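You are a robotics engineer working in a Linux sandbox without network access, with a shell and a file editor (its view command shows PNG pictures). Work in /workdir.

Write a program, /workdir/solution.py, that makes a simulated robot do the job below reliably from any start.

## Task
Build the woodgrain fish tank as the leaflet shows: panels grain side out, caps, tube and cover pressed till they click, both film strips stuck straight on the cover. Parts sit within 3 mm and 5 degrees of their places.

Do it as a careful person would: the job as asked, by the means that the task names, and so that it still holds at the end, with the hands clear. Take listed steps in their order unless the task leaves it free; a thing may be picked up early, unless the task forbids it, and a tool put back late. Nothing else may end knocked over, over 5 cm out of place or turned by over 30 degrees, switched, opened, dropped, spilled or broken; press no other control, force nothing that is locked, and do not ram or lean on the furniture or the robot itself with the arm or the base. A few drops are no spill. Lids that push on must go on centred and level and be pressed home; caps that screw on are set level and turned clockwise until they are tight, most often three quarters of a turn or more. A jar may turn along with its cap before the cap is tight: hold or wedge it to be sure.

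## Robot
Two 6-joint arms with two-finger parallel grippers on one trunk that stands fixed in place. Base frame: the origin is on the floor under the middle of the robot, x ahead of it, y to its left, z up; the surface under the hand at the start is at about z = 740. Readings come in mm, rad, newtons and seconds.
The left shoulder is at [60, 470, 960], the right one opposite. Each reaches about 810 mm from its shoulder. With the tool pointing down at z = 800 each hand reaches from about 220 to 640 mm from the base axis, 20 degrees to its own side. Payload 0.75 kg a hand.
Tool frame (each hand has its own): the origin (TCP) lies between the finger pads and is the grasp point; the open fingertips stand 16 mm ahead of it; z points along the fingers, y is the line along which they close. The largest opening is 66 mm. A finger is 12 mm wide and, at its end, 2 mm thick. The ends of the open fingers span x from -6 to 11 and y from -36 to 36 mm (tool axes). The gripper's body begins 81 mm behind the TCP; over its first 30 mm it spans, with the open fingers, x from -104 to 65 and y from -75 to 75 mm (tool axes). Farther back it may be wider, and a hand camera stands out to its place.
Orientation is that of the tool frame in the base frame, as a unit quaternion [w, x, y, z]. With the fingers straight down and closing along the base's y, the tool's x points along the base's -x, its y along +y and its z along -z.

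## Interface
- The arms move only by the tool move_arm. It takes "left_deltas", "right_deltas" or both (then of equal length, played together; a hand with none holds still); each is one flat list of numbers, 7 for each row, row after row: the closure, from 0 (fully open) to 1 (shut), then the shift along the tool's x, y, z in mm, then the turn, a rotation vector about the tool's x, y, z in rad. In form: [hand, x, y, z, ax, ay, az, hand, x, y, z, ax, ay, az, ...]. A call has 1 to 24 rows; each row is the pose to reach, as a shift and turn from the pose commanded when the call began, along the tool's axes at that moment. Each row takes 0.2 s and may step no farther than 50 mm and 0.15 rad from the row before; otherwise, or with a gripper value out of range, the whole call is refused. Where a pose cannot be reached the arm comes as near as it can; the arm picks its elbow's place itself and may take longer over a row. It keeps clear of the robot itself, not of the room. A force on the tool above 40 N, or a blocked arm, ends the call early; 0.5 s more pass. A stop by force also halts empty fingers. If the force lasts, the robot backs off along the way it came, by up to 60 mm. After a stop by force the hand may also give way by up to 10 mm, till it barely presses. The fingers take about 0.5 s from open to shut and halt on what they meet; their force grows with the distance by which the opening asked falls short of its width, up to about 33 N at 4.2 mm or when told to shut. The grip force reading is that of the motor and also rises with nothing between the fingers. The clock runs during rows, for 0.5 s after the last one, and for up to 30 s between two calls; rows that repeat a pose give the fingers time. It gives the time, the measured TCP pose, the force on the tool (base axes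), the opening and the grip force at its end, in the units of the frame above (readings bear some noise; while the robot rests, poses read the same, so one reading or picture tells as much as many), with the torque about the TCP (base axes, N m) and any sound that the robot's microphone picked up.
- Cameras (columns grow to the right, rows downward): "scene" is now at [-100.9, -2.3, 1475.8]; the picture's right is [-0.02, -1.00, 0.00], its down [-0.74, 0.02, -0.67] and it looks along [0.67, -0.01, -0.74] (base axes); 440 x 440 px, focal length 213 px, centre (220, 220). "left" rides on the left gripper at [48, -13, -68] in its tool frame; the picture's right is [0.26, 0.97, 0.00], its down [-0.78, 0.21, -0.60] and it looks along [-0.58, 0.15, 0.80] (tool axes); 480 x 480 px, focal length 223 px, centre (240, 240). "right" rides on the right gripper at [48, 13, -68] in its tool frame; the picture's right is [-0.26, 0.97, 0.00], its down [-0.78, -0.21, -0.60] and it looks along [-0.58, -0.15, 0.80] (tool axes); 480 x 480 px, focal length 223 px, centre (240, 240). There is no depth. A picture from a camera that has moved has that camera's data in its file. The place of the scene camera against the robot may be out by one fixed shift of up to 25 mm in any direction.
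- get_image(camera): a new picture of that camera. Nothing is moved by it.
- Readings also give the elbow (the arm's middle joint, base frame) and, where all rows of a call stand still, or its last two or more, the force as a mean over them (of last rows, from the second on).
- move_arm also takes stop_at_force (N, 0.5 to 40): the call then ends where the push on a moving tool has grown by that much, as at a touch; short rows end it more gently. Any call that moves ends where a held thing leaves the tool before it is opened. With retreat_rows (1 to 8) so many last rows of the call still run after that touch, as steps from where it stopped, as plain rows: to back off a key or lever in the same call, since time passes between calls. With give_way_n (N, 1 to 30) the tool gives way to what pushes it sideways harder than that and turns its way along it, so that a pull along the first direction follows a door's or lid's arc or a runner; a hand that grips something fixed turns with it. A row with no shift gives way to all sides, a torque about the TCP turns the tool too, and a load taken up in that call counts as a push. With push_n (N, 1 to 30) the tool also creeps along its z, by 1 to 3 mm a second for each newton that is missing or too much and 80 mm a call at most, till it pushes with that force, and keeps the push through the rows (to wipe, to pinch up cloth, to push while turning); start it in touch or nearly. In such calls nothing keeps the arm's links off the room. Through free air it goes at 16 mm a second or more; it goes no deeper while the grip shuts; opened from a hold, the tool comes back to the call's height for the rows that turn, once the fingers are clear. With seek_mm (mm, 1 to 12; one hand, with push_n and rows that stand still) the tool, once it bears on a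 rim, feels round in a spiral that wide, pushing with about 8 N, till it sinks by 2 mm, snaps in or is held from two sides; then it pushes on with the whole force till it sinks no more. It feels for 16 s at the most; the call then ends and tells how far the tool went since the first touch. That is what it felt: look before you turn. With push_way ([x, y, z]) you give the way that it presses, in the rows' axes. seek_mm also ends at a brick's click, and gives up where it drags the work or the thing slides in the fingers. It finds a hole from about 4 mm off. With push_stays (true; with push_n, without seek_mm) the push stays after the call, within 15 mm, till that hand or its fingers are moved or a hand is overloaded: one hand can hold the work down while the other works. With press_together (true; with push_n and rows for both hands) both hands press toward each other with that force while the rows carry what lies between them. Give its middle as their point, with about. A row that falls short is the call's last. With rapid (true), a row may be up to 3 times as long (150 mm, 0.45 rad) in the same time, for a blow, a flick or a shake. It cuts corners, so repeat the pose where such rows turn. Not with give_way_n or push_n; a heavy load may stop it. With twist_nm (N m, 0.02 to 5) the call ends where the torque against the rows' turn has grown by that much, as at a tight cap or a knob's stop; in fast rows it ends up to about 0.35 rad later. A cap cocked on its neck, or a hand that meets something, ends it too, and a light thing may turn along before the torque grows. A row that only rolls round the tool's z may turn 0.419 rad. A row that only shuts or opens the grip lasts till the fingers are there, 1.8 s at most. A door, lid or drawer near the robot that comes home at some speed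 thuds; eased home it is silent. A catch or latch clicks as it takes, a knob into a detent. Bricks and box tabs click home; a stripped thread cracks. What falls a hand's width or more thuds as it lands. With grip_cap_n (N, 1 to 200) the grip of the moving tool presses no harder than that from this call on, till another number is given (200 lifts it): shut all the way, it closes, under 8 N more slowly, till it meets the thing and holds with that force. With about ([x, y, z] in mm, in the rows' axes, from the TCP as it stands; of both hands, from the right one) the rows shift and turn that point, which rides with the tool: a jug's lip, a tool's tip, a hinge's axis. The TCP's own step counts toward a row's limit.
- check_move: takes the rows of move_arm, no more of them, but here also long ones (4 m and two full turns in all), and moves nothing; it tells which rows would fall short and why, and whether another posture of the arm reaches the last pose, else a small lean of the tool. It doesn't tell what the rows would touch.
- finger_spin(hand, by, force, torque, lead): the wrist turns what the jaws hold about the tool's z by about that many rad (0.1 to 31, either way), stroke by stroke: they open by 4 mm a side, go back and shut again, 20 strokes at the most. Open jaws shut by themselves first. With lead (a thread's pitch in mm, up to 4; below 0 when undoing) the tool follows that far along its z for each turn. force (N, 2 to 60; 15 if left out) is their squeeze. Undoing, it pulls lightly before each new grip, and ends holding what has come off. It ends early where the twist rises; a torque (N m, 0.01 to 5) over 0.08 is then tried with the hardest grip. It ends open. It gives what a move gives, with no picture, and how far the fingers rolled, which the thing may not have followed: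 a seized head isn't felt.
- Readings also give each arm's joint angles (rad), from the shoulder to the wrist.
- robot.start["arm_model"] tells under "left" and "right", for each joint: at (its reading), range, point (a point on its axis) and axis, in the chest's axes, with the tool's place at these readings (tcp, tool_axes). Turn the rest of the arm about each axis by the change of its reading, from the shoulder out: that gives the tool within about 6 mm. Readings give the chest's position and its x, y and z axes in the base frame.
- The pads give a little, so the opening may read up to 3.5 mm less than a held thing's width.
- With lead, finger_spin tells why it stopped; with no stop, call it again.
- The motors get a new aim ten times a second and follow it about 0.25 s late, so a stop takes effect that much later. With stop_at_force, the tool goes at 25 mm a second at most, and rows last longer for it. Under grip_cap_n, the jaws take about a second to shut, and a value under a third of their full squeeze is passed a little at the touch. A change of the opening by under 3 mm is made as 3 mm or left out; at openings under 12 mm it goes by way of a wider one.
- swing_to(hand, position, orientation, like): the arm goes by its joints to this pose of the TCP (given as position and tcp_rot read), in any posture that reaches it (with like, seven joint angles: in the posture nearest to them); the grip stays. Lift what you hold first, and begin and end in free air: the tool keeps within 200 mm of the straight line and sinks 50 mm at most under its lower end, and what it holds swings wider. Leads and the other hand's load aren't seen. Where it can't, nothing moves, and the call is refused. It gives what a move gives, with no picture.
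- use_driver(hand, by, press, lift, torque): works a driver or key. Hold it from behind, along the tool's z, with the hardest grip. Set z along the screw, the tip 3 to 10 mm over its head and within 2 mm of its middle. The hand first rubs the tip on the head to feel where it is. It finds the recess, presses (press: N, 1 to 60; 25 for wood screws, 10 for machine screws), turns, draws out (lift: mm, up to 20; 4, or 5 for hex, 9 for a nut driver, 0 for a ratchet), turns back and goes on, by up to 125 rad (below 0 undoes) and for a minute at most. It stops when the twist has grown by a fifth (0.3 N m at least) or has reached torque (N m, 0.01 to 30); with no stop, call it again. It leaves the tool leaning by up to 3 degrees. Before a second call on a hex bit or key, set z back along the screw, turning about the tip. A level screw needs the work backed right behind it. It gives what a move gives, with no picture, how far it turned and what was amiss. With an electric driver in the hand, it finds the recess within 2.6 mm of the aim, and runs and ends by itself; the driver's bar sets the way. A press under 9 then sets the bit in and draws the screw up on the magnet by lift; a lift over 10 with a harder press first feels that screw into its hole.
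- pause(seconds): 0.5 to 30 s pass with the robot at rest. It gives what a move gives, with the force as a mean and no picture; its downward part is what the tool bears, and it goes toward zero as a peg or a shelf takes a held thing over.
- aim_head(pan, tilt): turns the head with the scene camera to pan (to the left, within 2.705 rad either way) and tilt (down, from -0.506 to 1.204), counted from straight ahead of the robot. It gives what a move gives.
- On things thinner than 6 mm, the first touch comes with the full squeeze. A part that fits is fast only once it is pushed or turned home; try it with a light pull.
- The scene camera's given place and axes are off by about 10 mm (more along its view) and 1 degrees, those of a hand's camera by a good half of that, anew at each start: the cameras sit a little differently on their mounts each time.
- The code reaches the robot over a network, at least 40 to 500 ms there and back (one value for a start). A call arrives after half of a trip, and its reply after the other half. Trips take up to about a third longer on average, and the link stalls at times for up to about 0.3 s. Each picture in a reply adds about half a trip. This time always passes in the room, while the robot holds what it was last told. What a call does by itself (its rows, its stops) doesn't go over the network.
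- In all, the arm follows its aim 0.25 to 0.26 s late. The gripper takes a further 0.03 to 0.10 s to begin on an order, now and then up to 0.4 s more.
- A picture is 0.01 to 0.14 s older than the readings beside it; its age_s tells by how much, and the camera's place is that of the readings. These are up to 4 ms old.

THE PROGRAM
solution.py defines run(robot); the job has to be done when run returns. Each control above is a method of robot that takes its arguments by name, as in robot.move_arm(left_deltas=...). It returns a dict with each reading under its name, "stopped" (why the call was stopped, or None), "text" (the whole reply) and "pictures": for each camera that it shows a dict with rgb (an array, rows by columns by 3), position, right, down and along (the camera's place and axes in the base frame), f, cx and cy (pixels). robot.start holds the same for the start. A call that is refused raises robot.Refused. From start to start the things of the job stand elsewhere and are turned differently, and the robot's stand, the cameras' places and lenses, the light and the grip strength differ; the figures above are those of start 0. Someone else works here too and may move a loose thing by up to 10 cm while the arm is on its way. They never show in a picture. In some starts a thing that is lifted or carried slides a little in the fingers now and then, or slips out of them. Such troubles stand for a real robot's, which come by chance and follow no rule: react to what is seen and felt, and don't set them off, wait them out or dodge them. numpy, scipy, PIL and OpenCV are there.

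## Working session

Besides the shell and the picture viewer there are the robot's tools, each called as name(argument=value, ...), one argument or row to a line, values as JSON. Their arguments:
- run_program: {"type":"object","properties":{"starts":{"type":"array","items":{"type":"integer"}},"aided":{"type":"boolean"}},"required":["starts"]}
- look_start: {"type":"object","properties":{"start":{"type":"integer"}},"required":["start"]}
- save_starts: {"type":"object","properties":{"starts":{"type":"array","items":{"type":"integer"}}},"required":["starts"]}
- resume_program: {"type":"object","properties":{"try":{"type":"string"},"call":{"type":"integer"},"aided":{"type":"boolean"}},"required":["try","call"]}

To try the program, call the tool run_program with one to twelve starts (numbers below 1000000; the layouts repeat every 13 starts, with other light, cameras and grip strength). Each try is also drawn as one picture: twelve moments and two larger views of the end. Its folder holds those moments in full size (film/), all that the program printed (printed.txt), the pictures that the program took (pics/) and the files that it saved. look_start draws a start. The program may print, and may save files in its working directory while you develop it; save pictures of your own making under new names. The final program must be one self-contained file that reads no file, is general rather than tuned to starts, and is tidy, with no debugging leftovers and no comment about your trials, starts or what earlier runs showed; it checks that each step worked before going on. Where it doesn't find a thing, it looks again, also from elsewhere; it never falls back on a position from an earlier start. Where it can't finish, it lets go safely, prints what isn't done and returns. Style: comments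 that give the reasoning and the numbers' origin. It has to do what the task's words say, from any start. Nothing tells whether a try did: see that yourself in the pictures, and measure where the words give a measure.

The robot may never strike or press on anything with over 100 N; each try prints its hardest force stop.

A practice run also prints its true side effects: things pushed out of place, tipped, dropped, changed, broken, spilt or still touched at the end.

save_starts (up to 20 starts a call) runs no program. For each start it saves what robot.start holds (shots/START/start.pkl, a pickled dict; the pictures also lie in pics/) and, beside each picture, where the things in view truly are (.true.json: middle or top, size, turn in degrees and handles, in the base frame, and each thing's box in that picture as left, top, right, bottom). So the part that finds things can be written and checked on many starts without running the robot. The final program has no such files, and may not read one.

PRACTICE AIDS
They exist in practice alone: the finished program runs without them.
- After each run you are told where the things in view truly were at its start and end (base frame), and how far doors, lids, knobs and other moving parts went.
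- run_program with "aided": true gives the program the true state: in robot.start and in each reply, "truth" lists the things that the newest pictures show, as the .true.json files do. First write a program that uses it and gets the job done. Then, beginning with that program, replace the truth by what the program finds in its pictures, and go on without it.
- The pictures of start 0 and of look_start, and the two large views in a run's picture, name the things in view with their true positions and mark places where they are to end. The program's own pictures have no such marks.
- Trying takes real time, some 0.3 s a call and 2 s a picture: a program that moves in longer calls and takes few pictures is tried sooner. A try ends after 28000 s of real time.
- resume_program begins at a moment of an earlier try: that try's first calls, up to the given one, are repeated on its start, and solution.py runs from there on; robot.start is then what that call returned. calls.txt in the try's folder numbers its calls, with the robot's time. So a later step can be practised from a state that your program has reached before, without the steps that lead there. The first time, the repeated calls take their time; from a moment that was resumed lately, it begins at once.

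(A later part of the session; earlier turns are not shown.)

```bash
cd /workdir && cat src/80_job.py src/65_handle.py src/60_skills.py
```

```text
# ----------------------------------------------------------------------------
# The job
# ----------------------------------------------------------------------------

class Worker(Finisher):
    def prepare(self):
        """The leaflet's first step: the plinth, put where both hands reach all of it."""
        self.take_stock(*self.bench.parts)
        require(self.bench.plinth.found, "the plinth isn't in sight")
        _, panels, seat = next(steps(self.bench))
        self.place_plinth(lambda: self.effort(panels[0], seat), [(0, 3)])
        return True

    def retire(self, arm):
        """Sets down what the hand still holds, and takes it out of the way."""
        if arm.held:
            self.put_aside(arm)
        self.stand_aside(arm)
        return True


def run(robot):
    worker = Worker(robot)
    todo = [("finding the kit", worker.get_bearings), ("the plinth", worker.prepare)]
    todo += [(name, worker.advance, parts, seat) for name, parts, seat in steps(worker.bench)]
    todo += [(f"{doing} the film strip on the {name}", step, place) for name, place in FILM_PLACES.items()
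             for doing, step in (("laying", worker.lay_film), ("pressing", worker.press_film))]
    try:
        while todo:
            worker.persist(*todo[0][1:])
            del todo[0]
        print("The fish tank is built.")
    except Trouble as trouble:
        print(f"Gave up: {trouble}. Not done: {', '.join(name for name, *_ in todo)}.")
    for arm in worker.rig.arms:
        try:
            worker.persist(worker.retire, arm)
        except Trouble as trouble:
            print(f"The {arm.side} hand isn't put away: {trouble}.")
# ----------------------------------------------------------------------------
# Taking, passing and setting down
# ----------------------------------------------------------------------------

class Handler(Scout):
    def reach(self, arm, pose, speed=70.0, within=1.5, tries=3):
        """A straight move through free air, repeated while the readings show it to be off."""
        for _ in range(tries):
            require(self.rig.follow({arm: arm.line(pose)}, speed), "stopped on the way")
            if np.linalg.norm(untwist(inv(pose) @ arm.tool.pose) * [1, 1, 1, 80, 80, 80]) < within:
                break

    def clasp(self, arm, part, grasp):
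        """Shuts the fingers. They centre the part and turn its faces to theirs."""
        self.rig.grip({arm: 0.0})
        if not arm.feels(grasp):
            self.rig.grip({arm: grasp.opening})
            return False
        off = untwist(shift(*-TIP) @ inv(arm.tool.pose) @ part.pose @ grasp.pose @ shift(*TIP))
        local = shift(*TIP) @ twist(off * [1, 0, 1, 0, 1, 0]) @ shift(*-TIP) @ inv(grasp.pose)
        part.put(arm.tool, local, [1.5, 0.5, 1.5, 1, 2, 1], inv(local) @ shift(*TIP))
        arm.held, arm.grasp, part.balked = part, grasp, 0
        return True

    def approach(self, part, arm, grasp):
        """Brings the open hand over the part, looks closely, and goes down round it."""
        def way():
            require(part.found, f"the {part.name} has been moved")
            if part.hand:
                return [-part.rise * (part.pose @ grasp.pose)[:3, 2]]
            shifts = way_out(arm, part, part.pose, grasp, Room(standing(self.bench, part), 0.3))
            require(shifts, f"no room round the {part.name}")
            return shifts

        if not part.hand:
            self.make_way_for(arm)
        part.tire_of(grasp)
        for _ in range(2):
            hover = shift(*way()[-1]) @ part.pose @ grasp.pose
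            self.travel_to_look(arm, arm.solve(hover), grasp.opening)
            share, _ = self.look(arm.camera).supports[part]
            if part.small and grasp.width and share < 0.8 and not part.inspected:
                self.inspect(part, arm)
                raise Trouble(f"the {part.name} needed a closer look")
            shifts = way()
            if np.linalg.norm(hover[:3, 3] - shifts[-1] - (part.pose @ grasp.pose)[:3, 3]) < 6:
                break
        self.rig.grip({arm: grasp.opening})
        for step in shifts[-2::-1]:
            self.reach(arm, shift(*step) @ part.pose @ grasp.pose)
        self.reach(arm, part.pose @ grasp.pose)
        return shifts

    def withdraw(self, arm, shifts):
        start = arm.tool.pose
        for step in shifts:
            # Fingers that come off a dome which had spread them stop as if they had dropped it.
            if not self.rig.follow({arm: arm.line(shift(*step) @ start)}, 70):
                require(not arm.held, "stopped on the way")
                self.reach(arm, shift(*step) @ start, tries=1)

    def pick(self, part, arm, grasp):
        shifts = self.approach(part, arm, grasp)
        gripped, part.inspected = self.clasp(arm, part, grasp), False
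        self.withdraw(arm, shifts)
        require(gripped, f"missed the {part.name}")
        self.look(arm.camera)

    def let_go(self, arm, parent, local, sigmas):
        """Opens the hand, which leaves the part at about that pose on the parent, and takes it away upward."""
        part, arm.held = arm.held, None
        self.rig.grip({arm: arm.grasp.opening})
        part.put(parent, local, sigmas, inv(local) @ shift(*local[:3, 3]))
        self.withdraw(arm, [45 * EZ])

    def set_down(self, arm, goal, fall=0):
        part, board = arm.held, self.bench.board
        self.make_way_for(arm)
        self.travel(arm, arm.solve(shift(z=part.rise) @ goal @ inv(part.local)))
        self.look(arm.camera)
        self.reach(arm, shift(z=6) @ goal @ inv(part.local))
        self.rig.follow({arm: arm.line(shift(z=-1.5) @ goal @ inv(part.local))}, 20, free=False)
        self.let_go(arm, board, inv(board.pose) @ shift(z=-fall) @ goal, [3, 3, 0.5, 0.3, 0.3, 3])
        self.look(arm.camera)

    def put_aside(self, arm):
        """Sets a part down wherever there is room. If it has slid up the fingers, so that
        their tips stick out under it, it is let go that much higher."""
        spots = [pose for spot in free_spots(arm.held, Room(standing(self.bench))) for pose in spot]
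        for fall in (0, 4, 8, 16) if spots else ():
            route = plan_route(arm.held, shift(z=fall) @ spots, [arm], False)
            if route:
                return self.set_down(arm, route[0].goal, fall)
        raise Trouble(f"no place to set down the {arm.held.name}")

    def hand_over(self, first, second):
        giver, taker, part = first.arm, second.arm, first.arm.held
        self.make_way_for(giver)
        self.travel(giver, giver.solve(first.goal @ inv(part.local)))
        self.approach(part, taker, second.grasp)
        if self.clasp(taker, part, second.grasp):
            giver.held = None
            self.rig.grip({giver: giver.grasp.opening})
            part.unsettle(2)
        empty = giver if taker.held else taker
        self.withdraw(empty, [-part.rise * empty.tool.pose[:3, 2]])
        require(taker.held, f"the other hand missed the {part.name}")
        self.stand_aside(giver)

    def give_up_grip(self, arm):
        """Frees a hand so that it can take its part anew. One that doesn't stand goes to the other hand."""
        route = not arm.held.stands and plan_route(arm.held, sum(meeting_spots(), []), self.rig.arms, True)
        return self.hand_over(*route) if route else self.put_aside(arm)

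    def slide(self, part, leg):
        """Drags a thing that is too heavy to lift by a corner."""
        arm, board = leg.arm, self.bench.board
        shifts = self.approach(part, arm, leg.grasp)
        if not self.clasp(arm, part, leg.grasp):
            self.withdraw(arm, shifts)
            raise Trouble(f"missed the {part.name}")
        start, level = arm.tool.pose, board.pose @ flattened(inv(board.pose) @ part.pose)
        goal = shift(z=1) @ leg.goal @ inv(level) @ start
        # The drag bends the soft arm by about 4 mm.
        self.rig.follow({arm: arm.line(shift(*4 * unit((goal - start)[:2, 3])) @ goal)}, 40, free=False)
        self.let_go(arm, board, flattened(inv(board.pose) @ arm.tool.pose @ inv(start) @ level), [8, 8, 0.3, 0.1, 0.1, 5])
        self.travel_to_look(arm, self.lookout(arm, 1))
        self.look(arm.camera)

    def recover(self):
        """After a trouble: notes what has slipped out, and lifts the hands into free air."""
        for arm in self.rig.arms:
            if arm.held and not arm.feels(arm.grasp):
                part, arm.held = arm.held, None
                part.hand_to(self.bench.board)
                part.mark(False)
                self.rig.grip({arm: arm.grasp.opening})
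            room, lifted = Room(standing(self.bench)), shift(z=55) @ arm.tool.pose
            free = room.admits_arm(arm, arm.tool.angles, arm.width, 25) and (not arm.held or room.admits(arm.held.pose, arm.held.skin, 10))
            if not free and np.isfinite(arm.strain(arm.solve(lifted))):
                self.rig.follow({arm: arm.line(lifted)}, 50, free=False)
        for arm in self.rig.arms:
            if not arm.held:
                with contextlib.suppress(Trouble):
                    self.stand_aside(arm)

    def watch(self, arm, part, host, goal):
        """Brings the other hand's camera to where it best sees the part go to its goal."""
        other, focus = self.rig.other(arm), apply(part.pose, part.middle) - 15 * EZ
        limbs = Room(arm.pieces(arm.tool.angles, OPEN) + arm.pieces(arm.solve(goal @ inv(part.local)), OPEN))
        # To keep clear of itself, the robot bends a hand's way aside when the other is within about 45 mm.
        for gap in (50, 25):
            clear = (q for q in viewpoints(other, self.room(other), focus, 300) if limbs.admits_arm(other, q, OPEN, gap))
            options = list(itertools.islice(clear, 30))
            if len(options) > 8:
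                break
        require(options, "no place to look from")
        self.travel_to_look(other, best_viewpoint(other, options, part, host, self.lenses[other]))
        return other.camera


# ----------------------------------------------------------------------------
# Looking and getting about
# ----------------------------------------------------------------------------

# Postures of the left hand from which its camera overlooks its half of the table, high above
# all things: x, y, z, then heading, tilt and roll in degrees. The right hand mirrors them.
# They differ in every joint, so the same pictures calibrate the arm.
LOOKOUTS = ((480, 250, 990, -100, -10, 10), (420, 120, 980, -60, 10, 20), (300, 120, 970, -20, 0, -30),
            (300, 330, 1000, -10, 0, 0), (540, 190, 1000, -10, 10, -10), (500, 380, 1000, 0, 0, -25))


class Scout:
    """Keeps the bench's model true to what the cameras show."""

    def __init__(self, robot):
        self.robot, self.bench = robot, Bench()
        self.rig = Rig(robot, self.bench)
        scene = robot.start["pictures"]["scene"]
        pose = shift(*scene["position"])
        pose[:3, :3] = Rotation.from_matrix(np.transpose([scene["right"], scene["down"], scene["along"]])).as_matrix()
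        self.head = Node(self.bench, "scene", None, pose)
        self.head.doubt([15, 15, 20, 1, 1, 1])
        self.lenses = {arm: View(robot.start["pictures"][arm.side], arm.camera) for arm in self.rig.arms}

    def picture(self, camera):
        return View(self.robot.get_image(camera=camera.name)["pictures"][camera.name], camera)

    def room(self, arm):
        return Room(standing(self.bench) + carried(self.bench, self.rig.other(arm)))

    def travel(self, arm, angles):
        require(np.isfinite(arm.strain(angles)), "out of reach")
        if np.abs(angles - arm.tool.angles).max() < 0.03:
            return
        path = clear_path(arm, angles, self.room(arm), 22) or clear_path(arm, angles, self.room(arm), 10)
        require(path, "no clear way")
        require(self.rig.follow({arm: path}, 150 if arm.held else 210), "stopped on the way")
        if arm.held:
            arm.held.unsettle(1)

    def travel_to_look(self, arm, angles, opening=OPEN):
        """Where there is room, the hand then opens wide, as its fingers would hide half of the picture."""
        if self.room(arm).admits_arm(arm, angles, OPEN, 3):
            opening = OPEN
        self.rig.grip({arm: min(arm.opening, opening)})
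        self.travel(arm, angles)
        self.rig.grip({arm: opening})

    def stand_aside(self, arm):
        """Takes an arm out of the other's way."""
        self.travel(arm, np.r_[0.1, PARK[1:3], arm.tool.angles[3:] if arm.held else PARK[3:]])
        if arm.adrift:
            self.rig.swing(arm, arm.aim)

    def make_way_for(self, arm):
        other = self.rig.other(arm)
        try:
            self.stand_aside(other)
        except Trouble:
            self.stand_aside(arm)
            self.stand_aside(other)

    def look(self, camera):
        """Updates the filter from a new picture. A part that isn't where it was expected is
        sought nearby, and failing that counts as lost."""
        bench, view = self.bench, self.picture(camera)
        bodies = [finger for arm in self.rig.arms for finger in arm.fingers] + bench.bodies()
        saved = bench.save()
        supports = bench.fit(view, bodies)
        seen = {part: tally(supports[body] for body in part.group) for part in bench.parts if part.found and not part.seated}
        strays = [part for part, (share, count) in seen.items() if share < 0.5 and count * (1 - share) > 7 + part.radius / 6]
        if strays:
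            bench.restore(saved)
            supports = bench.fit(view, [body for body in bodies if not any(map(body.rides_on, strays))])
        for part in strays:
            share, count = seen[part]
            # Poor light may explain half of the edges missing; whether a hand still has it, the fingers tell.
            part.mark(self.seek_nearby(part, view, count) or share > 0.33 or bool(part.hand))
        view.supports = bench.support(view, bodies) if strays else supports
        return view

    def seek_nearby(self, part, view, expected):
        """Tells whether the view shows the part a little way off, and if so puts it there."""
        bench, saved = self.bench, self.bench.save()
        fingers = [finger for arm in self.rig.arms if arm.held is part for finger in arm.fingers]
        for mm in (4,) if part.hand else (2, 12):
            part.unsettle(mm)
            if part.hand:
                part.hand.loosen(1)
            elif not part.stands:
                part.doubt([0, 0, 0, 0, 5, 0])  # a panel may have flopped over in its slot
            supports = bench.fit(view, part.group + fingers)
            share, count = tally(supports[body] for body in part.group)
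            if share > 0.7 and count > expected / 2:
                part.unsettle(mm / 2)  # one picture may mislead
                return True
            bench.restore(saved)
        return False

    def inspect(self, part, arm):
        """Finds a part anew in close views from three sides; one view can't tell how a cap lies."""
        focus, ways, sights = apply(part.pose, part.middle), [], []

        def way(angles):
            return unit(apply(arm.pose_at(angles), arm.camera.local[:3, 3]) - focus)

        open_view = Room(standing(self.bench, part))
        options = [q for q in itertools.islice(viewpoints(arm, self.room(arm), focus, 170 + part.radius), 30)
                   if open_view.admits(shift(*focus), np.outer(np.arange(15, 130, 5), way(q)), 4)]
        require(options, "no place to look from")
        for _ in range(3):
            angles = min(options, key=lambda q: max((way(q) @ other for other in ways), default=-way(q)[2]))
            ways.append(way(angles))
            self.travel_to_look(arm, angles)
            part.mark(False)
            sights.append(Sight(self.bench, self.look(arm.camera)))
        find(part, sights)
        part.inspected = True

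    def lookout(self, arm, index):
        x, y, z, heading, tilt, roll = LOOKOUTS[index] * np.array([1, SIDE[arm.side]] * 3)
        return inverse(arm.side, shift(x, y, z) @ turn(2, heading * DEG) @ turn(1, np.pi - tilt * DEG) @ turn(2, roll * DEG))

    def get_bearings(self):
        """Finds the board, and each hand camera's place against it, from scratch."""
        bench = self.bench
        for arm in self.rig.arms:
            self.rig.swing(arm, PARK)
        view = self.picture(self.head)
        find_board(bench, view)
        require(bench.fit(view, bench.bodies())[bench.board][0] > 0.5, "the board isn't in sight")
        sights = [Sight(bench, view)]
        for part in (bench.leaflet, bench.plinth):
            find(part, sights)
        for arm in self.rig.arms:
            for index in range(len(LOOKOUTS)):
                self.travel(arm, self.lookout(arm, index))
                view, saved = self.picture(arm.camera), bench.save()
                bench.fit(view, arm.fingers)
                shares = [share for share, count in bench.fit(view, bench.bodies()).values() if count > 15]
                if len(shares) > 2 and np.mean(shares) > 0.78:
                    break
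                bench.restore(saved)
            else:
                raise Trouble(f"the {arm.side} camera's pictures don't match the scene")
            sights.append(Sight(bench, view))
        self.search(sights, 4)
        return True

    def search(self, sights=(), at_least=1):
        """Looks from one lookout after another till all parts are found."""
        bench, arms = self.bench, [arm for arm in self.rig.arms if not arm.held]
        order = range(1 if sights else 0, len(LOOKOUTS))
        if not sights:
            for arm in self.rig.arms:
                self.stand_aside(arm)
            sights = [Sight(bench, self.look(self.head))]
        for batch in (order[:at_least + 1], order[at_least + 1:]):
            for arm in arms if batch else ():
                for index in batch:
                    self.travel_to_look(arm, self.lookout(arm, index))
                    sights.append(Sight(bench, self.look(arm.camera)))
                self.stand_aside(arm)
            for sight in sights:
                sight.predict(bench)
            for part in bench.parts:
                if not part.found and not part.seated:
                    find(part, sights)
            if all(part.found for part in bench.parts):
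                break
        for part in bench.parts:
            part.sought = True

    def take_stock(self, *needed):
        """Searches for what is needed and lost. Anything else that is lost may lie in the way, and is searched for once."""
        if any(not part.found and (part in needed or not part.sought) for part in self.bench.parts):
            self.search()
```

```bash
cd /workdir && cat src/55_plan.py src/25_parts.py
```

```text
# ----------------------------------------------------------------------------
# Planning: clear ways, good viewpoints, and which hand takes a part how.
# ----------------------------------------------------------------------------

class Room:
    """All that stands in a hand's way, as (piece, pose) pairs. A plan once made is checked
    with less `care`, so that a millimetre's correction doesn't overthrow it."""

    def __init__(self, placed, care=1.0):
        self.care = care
        corners = [apply(T, piece.points) for piece, T in placed]
        self.low, self.high = np.array([c.min(0) for c in corners]), np.array([c.max(0) for c in corners])
        self.planes = [np.c_[piece.normals, piece.offsets] @ inv(T) for piece, T in placed]

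    def admits(self, pose, points, margins):
        points = apply(pose, points)
        margins = np.broadcast_to(margins, len(points))
        low, high = points - margins[:, None], points + margins[:, None]
        for k in np.flatnonzero(((self.low < high.max(0)) & (self.high > low.min(0))).all(1)):
            near = ((self.low[k] < high) & (self.high[k] > low)).all(1)
            if ((points[near] @ self.planes[k][:, :3].T + self.planes[k][:, 3]).max(1) < margins[near]).any():
                return False
        return True

    def admits_arm(self, arm, angles, opening, extra=0.0):
        points, margins = arm.cloud(angles, opening)
        return np.isfinite(arm.strain(angles)) and self.admits(arm.pose_at(angles), points, self.care * margins + extra)

    def crowds(self, arm, angles, opening):
        """Whether the hand has less than 2.5 times the room that it needs."""
        points, margins = arm.cloud(angles, opening)
        return not self.admits(arm.pose_at(angles), points, margins + 1.5 * np.minimum(margins, 6))


def standing(bench, without=None):
    """The pieces of all that no hand carries."""
    return [(piece, pose) for body in bench.solids() if not body.hand and not body.rides_on(without)
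            for pose in [body.pose] for piece in body.pieces]


def carried(bench, arm):
    return [(piece, body.pose) for body in bench.solids() if body.hand is arm.tool for piece in body.pieces]


def clear_path(arm, goal, room, spare):
    """The shortest of a few paths up, over and down, by the joints, that keeps clear; else a detour.

    The margin grows to `spare` with the distance from the ends, as the arm cuts corners on its way."""
    def lifts(q):
        tucked = np.where([0, 1, 1, 0, 0, 0], PARK, q)
        return [q, q - [0, 0.1, 0, 0, 0, 0], q - [0, 0.25, 0, 0, 0, 0], (q + tucked) / 2, tucked]

    def length(corners):
        return np.linalg.norm(np.diff(corners, axis=0) * [1, 1, 0.6, 0.3, 0.3, 0.2], axis=1).sum()

    def passes(q, margin):
        points, margins = arm.cloud(q, arm.width)
        pose = arm.pose_at(q)
        return room.admits(pose, points, margins + margin) and (
            not arm.held or room.admits(pose @ arm.held.local, arm.held.skin, margin))

    def detours(q):
        options = q + arm.tool.world.random.normal(size=(40, 6)) * 0.25 - [0.1, 0.1, 0, 0, 0, 0]
        return itertools.islice((q for q in options if np.isfinite(arm.strain(q)) and passes(q, spare)), 12)

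    def candidates():
        yield from sorted(([start, a, b, goal] for a in lifts(start) for b in lifts(goal)), key=length)
        yield from ([start, a, lifts(a)[-1], lifts(goal)[-1], goal] for a in detours(start))
        yield from ([start, lifts(start)[-1], lifts(b)[-1], b, goal] for b in detours(goal))

    start = arm.tool.angles
    for corners in candidates():
        fine = np.vstack([np.linspace(a, b, 8) for a, b in zip(corners, corners[1:])])
        places = np.r_[0, np.cumsum(strides(arm.side, fine))]
        ticks = np.linspace(0, places[-1], int(places[-1] / 15) + 2)[1:]
        path = resample(fine, places, ticks)
        margins = np.minimum(0.2 * np.minimum(ticks, places[-1] - ticks), spare)
        if all(passes(path[i], margins[i]) for i in np.argsort(-margins)[:-1]):
            return list(path)
    return None


def uncertainty(part, other, cov):
    """How unsure the part's place on another thing is, in mm, in the worst direction at its ends."""
    ends = apply(part.pose, [part.skin.min(0), part.skin.max(0)])
    gain = part.gain() - other.gain()
    G = np.vstack([gain[:3] + np.cross(gain[3:].T, end).T for end in ends])
    return np.sqrt(np.linalg.eigvalsh(G @ cov @ G.T)[-1] / 2)


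def viewpoints(arm, room, focus, farthest):
    """Joint angles, drawn at random, at which the arm's camera has a point in view."""
    count = 4000
    draw = functools.partial(arm.tool.world.random.uniform, size=count)
    poses = np.tile(np.eye(4), (count, 1, 1))
    poses[:, :3, :3] = Rotation.from_euler("ZYX", np.c_[draw(-3.2, 3.2), draw(2.2, 3.6), draw(-0.7, 0.7)]).as_matrix()
    # The fingers leave the upper half of the picture free.
    spots = unit(np.c_[draw(-0.3, 0.3), draw(-0.6, 0), np.ones(count)]) * draw(130, farthest)[:, None]
    poses[:, :3, 3] = focus - np.einsum("nij,nj->ni", poses[:, :3, :3], apply(arm.camera.local, spots))
    options = arm.solve(poses)
    return (q for q in options[arm.strain(options) < 1] if room.admits_arm(arm, q, OPEN, 25))


def best_viewpoint(arm, options, part, other, lens):
    """The joint angles at which the arm's camera tells most about where the part is on the other thing."""
    bench = part.world

    def doubt_left(angles):
        saved, joints, width = bench.save(), arm.tool.joints, arm.width
        arm.stand(arm.reading_for(angles), OPEN)
        # The picture has to show both, not lean on what is thought to be known of either.
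        for body in (part, bench.plinth):
            body.doubt([3, 3, 2, 0.5, 0.5, 1])
        marks = bench.marks(lens, [body for body in bench.bodies() if body is part or body.rides_on(bench.plinth)])
        H = marks.slopes()[marks.sure] / 1.2
        left = uncertainty(part, other, np.linalg.solve(np.eye(len(bench.cov)) + bench.cov @ (H.T @ H), bench.cov))
        arm.stand(joints, width)
        bench.restore(saved)
        return left

    return min(options, key=doubt_left)


def way_out(arm, part, pose, grasp, room):
    """Shifts that take the hand, with or without the part, from a grasp into free air:
    straight up or, for a small part under something, out from under it first."""
    tool = pose @ grasp.pose
    if not (part.stands or room.admits_arm(arm, arm.solve(tool), grasp.width)):
        return None  # open fingers may straddle a peg that they meet once they are shut on a panel
    back = -30 * unit(tool[:3, 2] * [1, 1, 0]) + 2 * EZ
    for shifts in [[part.rise * EZ]] + [[back, back + part.rise * EZ]] * int(part.small):
        steps = [shift(*s) for a, b in zip([0 * EZ] + shifts, shifts) for s in np.linspace(a, b, 4)]
        if (all(room.admits_arm(arm, arm.solve(step @ tool), grasp.opening + 2 * room.care) for step in steps)
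                and not (part.small and not all(room.admits(step @ pose, part.middle[None], 7) for step in steps[1:]))):
            return shifts
    return None


class Holds:
    """The ways to hold a part at some poses, with their costs. Reach is worked out for all
    at once; whether there is room for the hand, only for those that come into question."""

    def __init__(self, part, hands, poses, room):
        self.part, self.hands, self.poses, self.room, self.extras = part, hands, poses, room, {}
        self.strains = np.tile([grasp.penalty / 2 for _, grasp in hands], (len(poses), 1))
        for arm in {arm for arm, _ in hands}:
            own = [k for k, hand in enumerate(hands) if hand[0] is arm]
            tools = np.array(poses)[:, None] @ np.array([hands[k][1].pose for k in own])
            self.strains[:, own] += np.maximum(*(arm.strain(arm.solve(shift(z=z) @ tools)) for z in (0, part.rise)))
        self.costs = self.strains.copy()

    def confirm(self, i, k):
        """Looks into the room round a hold. Tells whether its cost stands."""
        (arm, grasp), pose, part = self.hands[k], self.poses[i], self.part
        key = arm, (pose @ grasp.pose).round(2).tobytes()
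        if key not in self.extras:
            opening = grasp.opening if part.stands else grasp.width
            crowded = not part.small and self.room.crowds(arm, arm.solve(pose @ grasp.pose), opening)
            self.extras[key] = 1.5 * crowded if way_out(arm, part, pose, grasp, self.room) else np.inf
        cost, self.costs[i, k] = self.costs[i, k], self.strains[i, k] + self.extras[key]
        return cost == self.costs[i, k]


# One hand's carrying of a part to a pose.
Leg = collections.namedtuple("Leg", "cost arm grasp start goal")


def legs(starts, goals):
    """The possible legs between two sets of holds, the cheapest first."""
    unused = np.zeros(len(starts.hands))
    while True:
        costs = starts.costs.min(0) + goals.costs.min(0) + unused
        k = costs.argmin()
        i, j = starts.costs[:, k].argmin(), goals.costs[:, k].argmin()
        if np.isinf(costs[k]):
            return
        if starts.confirm(i, k) and goals.confirm(j, k):
            unused[k] = np.inf
            yield Leg(costs[k], *starts.hands[k], starts.poses[i], goals.poses[j])


def free_spots(part, room):
    """Places on the board, with room round them, where a part can be set down to be gripped anew."""
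    for x, y in itertools.product(range(-120, 121, 40), range(-360, 361, 40)):
        spot = part.world.board.pose @ shift(x, y, -part.skin[:, 2].min())
        if not part.small:
            poses = [spot @ pose for pose in turned(np.eye(4), 0, 360, 30)]
            yield from ([pose] for pose in poses if room.admits(pose @ shift(z=9), part.skin, 8))
        elif abs(y) < 210 and room.admits(spot, [[0, 0, 23]], 22):
            if part.hand or part.pose[2, 2] < 0.5:
                yield from ([spot @ rest] for rest in part.rests[1:])
            yield [spot @ pose for pose in turned(np.eye(4), 0, 360, 15)]


def meeting_spots():
    """Poses in the air between the arms at which one hand may pass a part to the other."""
    for y, yaw, roll in itertools.product((-80, 80), range(0, 360, 30), (0, -45, 45)):
        yield [shift(380, y, 950) @ turn(2, yaw * DEG) @ turn(1, roll * DEG)]


def hands_pass(first, second, rise):
    """Whether the taking hand can come in beside the giving one, and that one then draw back."""
    def angles(leg, back):
        return leg.arm.solve(first.goal @ leg.grasp.pose @ shift(z=-back))

    return np.isfinite(first.arm.strain(angles(first, rise))) and all(
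        Room(first.arm.pieces(angles(first, a), first.grasp.opening)).admits_arm(second.arm, angles(second, b), 40, 20)
        for a, b in ((0, 0), (0, rise), (rise, 0)))


def plan_route(part, goals, arms, regrip):
    """The best single leg from where the part is to one of the goals; with `regrip`, the best two."""
    room = Room(standing(part.world, part), 0.3 if part.hand else 1)
    any_hand = [(arm, grasp) for arm in arms for grasp in part.grasps]
    first_hand = [(arm, arm.grasp._replace(pose=inv(part.local))) for arm in arms if arm.held is part] or any_hand
    here = Holds(part, first_hand, [part.pose], room)
    if part.hand:
        here.costs[:], here.confirm = 0, lambda i, k: True
    if not regrip:
        return list(itertools.islice(legs(here, Holds(part, first_hand, goals, room)), 1))

    there, routes, tries = Holds(part, any_hand, goals, room), [], 1 if part.stands else 6
    for spot in free_spots(part, room) if part.stands else meeting_spots():
        seconds = list(itertools.islice(legs(Holds(part, any_hand, spot[:1], room), there), tries))
        firsts = itertools.islice(legs(here, Holds(part, first_hand, spot, room)), tries) if seconds else []
        routes += [[a, b] for a in firsts for b in seconds
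                   if part.stands or (a.arm is not b.arm and hands_pass(a, b, part.rise))]
    return min(routes, key=lambda route: route[0].cost + route[1].cost, default=None)


# A thing's frame: the origin under its middle, x away from the robot and y to the
# left when it stands as in the leaflet. Outer sizes are the kit's and the task's;
# the details were measured in close pictures.

def finger_shape(sign):
    """A finger, from its gripping face. The pad can't be seen, and the root only hides things."""
    blade = [(x, y, 13.5) for x in (-0.4, 9.9) for y in (0.1, 0.4)]
    blade += [(-22, 5.9, -48.1), (-22, 25, -48.1), (19.5, 6.2, -36.1), (19.5, 23.3, -36.1)]
    root = [(x, y, z) for x, z in ((19, -34), (26, -42), (28, -50), (25, -58), (-23, -45), (-25, -90), (18, -90))
            for y in (4.5, 24.5 if z > -40 else 29)]
    return [Piece(np.array(blade) * [1, sign, 1], "dark side"),
            box(span(6), (0, 2 * sign), (0, 16), "unknown", glass=True),
            Piece(np.array(root) * [1, sign, 1], "unknown", edges=False)]


def palm_shape(side):
    """The fingers' rail, the motor, the block on the back, the camera and the wrist."""
    blocks = (((-30, 29), span(75), (-118, -81)), ((-27, 30), span(20), (-165, -118)),
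              ((-104, -27), span(42), (-152, -100)), ((38, 65), span(12, -14 * SIDE[side]), (-88, -63)))
    return [box(*block, "unknown", edges=False) for block in blocks] + [
        lathe([(38, -235), (38, -160)], "unknown", sides=8, edges=False)]


def forearm_shape():
    """From the wrist back to the elbow."""
    return [lathe([(42, -FOREARM), (42, 0)], "unknown", sides=8, edges=False)]


BOARD = np.array([170.0, 430.0])  # half sizes of the green board
TABLE = -9.0  # the table's top, from the board's


def board_shape():
    return [box(span(BOARD[0]), span(BOARD[1]), (TABLE, 0), lit("board", "table"), creases=True)]


def table_shape():
    """The table, as far as it matters round the board."""
    return [box((-190, 430), (-600, 520), (-50, TABLE), "table", edges=False)]


def platform_shape():
    """What the arms stand on, in the base frame; check_move refuses poses up to x = 182 and z = 836."""
    return [box((-300, 195), span(700), (600, 850), "unknown", glass=True)]


def leaflet_shape():
    """It leans on its stand like a tent."""
    return [Piece([(x, y, z) for x, z in ((-96, 0), (0, 265), (96, 0)) for y in span(210)], "print", edges=False)]


RACK_SLOTS = (-57, -19, 19, 57)


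def rack_shape():
    return [box(span(72), span(50), (0, 8), "wood", edges=False)] + [
        box(span(2.5, x + side), span(50), (8, 18), "wood", edges=False) for x in RACK_SLOTS for side in (-5, 5)]


def block_shape():
    return [box(span(40), span(60), (0, 23.5), "unknown", edges=False)]


def rest_shape():
    return [box(span(18), span(50), (0, 8), "wood", edges=False)] + [
        box(span(4, x), span(4, y), (8, 25), "wood", edges=False) for x in (-13, 13) for y in (-44, 44)]


FOLD, TAB = 66.0, 22.0  # where a film strip's end bends, and its length from there
DROOP = -6.5  # degrees by which the ends are bent where they overhang the block


def strip_shape(bend):
    """Its grained face. The ends are bent up by so many degrees."""
    end = apply(shift(y=FOLD) @ turn(0, bend * DEG), list(itertools.product(span(13.5), (0, TAB), (0.2, 0.5))))
    return [box(span(13.5), span(FOLD), (0.2, 0.5), "grain"), Piece(end, "grain"), Piece(end * [1, -1, 1], "grain")]


def panel_shape(length):
    """The grain faces -x."""
    def paint(normal):
        return "pale" if normal[2] > 0.5 else "grain side" if normal[0] < -0.5 else "pale side"
    return [box(span(2), span(length / 2), (0, 40), paint, creases=True)]


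POSTS = [(67.5 * sx, 107.5 * sy) for sx in (1, -1) for sy in (1, -1)]
FLOOR, POST_TOP = 8.0, 48.0


def plinth_shape():
    """A floor and four posts, each with a peg and with two grooves, 6 mm wide and deep."""
    pieces = [box(span(75), span(115), (0, FLOOR), BLACK, 1.0)]
    for x, y in POSTS:
        for xs, ys in ((span(6), span(6)), ((-6, -3), (-12, 6)), ((3, 6), (-12, 6)),
                       ((-12, 6), (-6, -3)), ((-12, 6), (3, 6))):
            pieces.append(box(x + np.sign(x) * np.array(xs), y + np.sign(y) * np.array(ys),
                              (FLOOR - 1, POST_TOP), BLACK, 1.0))
        pieces.append(lathe([(2.9, 47), (2.9, 55), (2, 56)], BLACK, shift(x, y), 12))
    return pieces


def tank_shape():
    """Only the black rim shows reliably; the glass is there to be kept clear of."""
    walls = [wall for s in (-1, 1) for wall in (((s * 60, s * 57), span(100)), (span(60), (s * 100, s * 97)))]
    return ([box(*wall, (110, 120), "dark side") for wall in walls]
            + [box(*wall, (0, 110), "unknown", glass=True) for wall in walls])


HANDLE, PADS, LAMP = -30.0, 30.0, 35.0  # their places behind the hood's middle


def hood_shape():
    """Lip, plate, handle and reflector; at each end a pad for the cover, a socket and a clip."""
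    pieces = [box(span(56), span(96), (0, 5), "dark side", edges=False),
              box(span(62), span(102), (4.2, 9), BLACK, 1.2),
              box(span(5.8, HANDLE), span(21.8), (8, 26.7), BLACK, 1.0),
              box(span(16, PADS), span(66), (8, 9.3), "silver")]
    for s in (-1, 1):
        pieces += [box(span(24, PADS), (s * 69, s * 92), (9, 13), "dark", edges=False),
                   box(span(11, LAMP), (s * 69, s * 78), (12, 31), lit("white", "unknown"), 0.5)]
        pieces += [box(span(2.5, LAMP + x), span(3, s * 58), (8, 25), "unknown", edges=False) for x in span(10.5)]
    return pieces


def cover_shape():
    outline = ((28, 0), (28, 30), (-6, 30), (-28, 8), (-28, 0))
    return [Piece([(x, y, z) for x, z in outline for y in span(95)], BLACK, creases=True)]


def tube_shape():
    """Its origin is the middle of its axis."""
    return [lathe([(radius, first), (radius, last)], paint, turn(0, np.pi / 2), 24)
            for radius, first, last, paint in ((7.75, -58, 58, "white"), (8, 58, 68, "unknown"), (8, -68, -58, "unknown"))]


def cap_shape():
    dome = [(7.6 * np.cos(a), 12 + 7.2 * np.sin(a)) for a in np.array([0, 20, 40, 60, 80]) * DEG]
    return [lathe([(7.1, 0), (7.6, 0.5), *dome], "gold")]
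```

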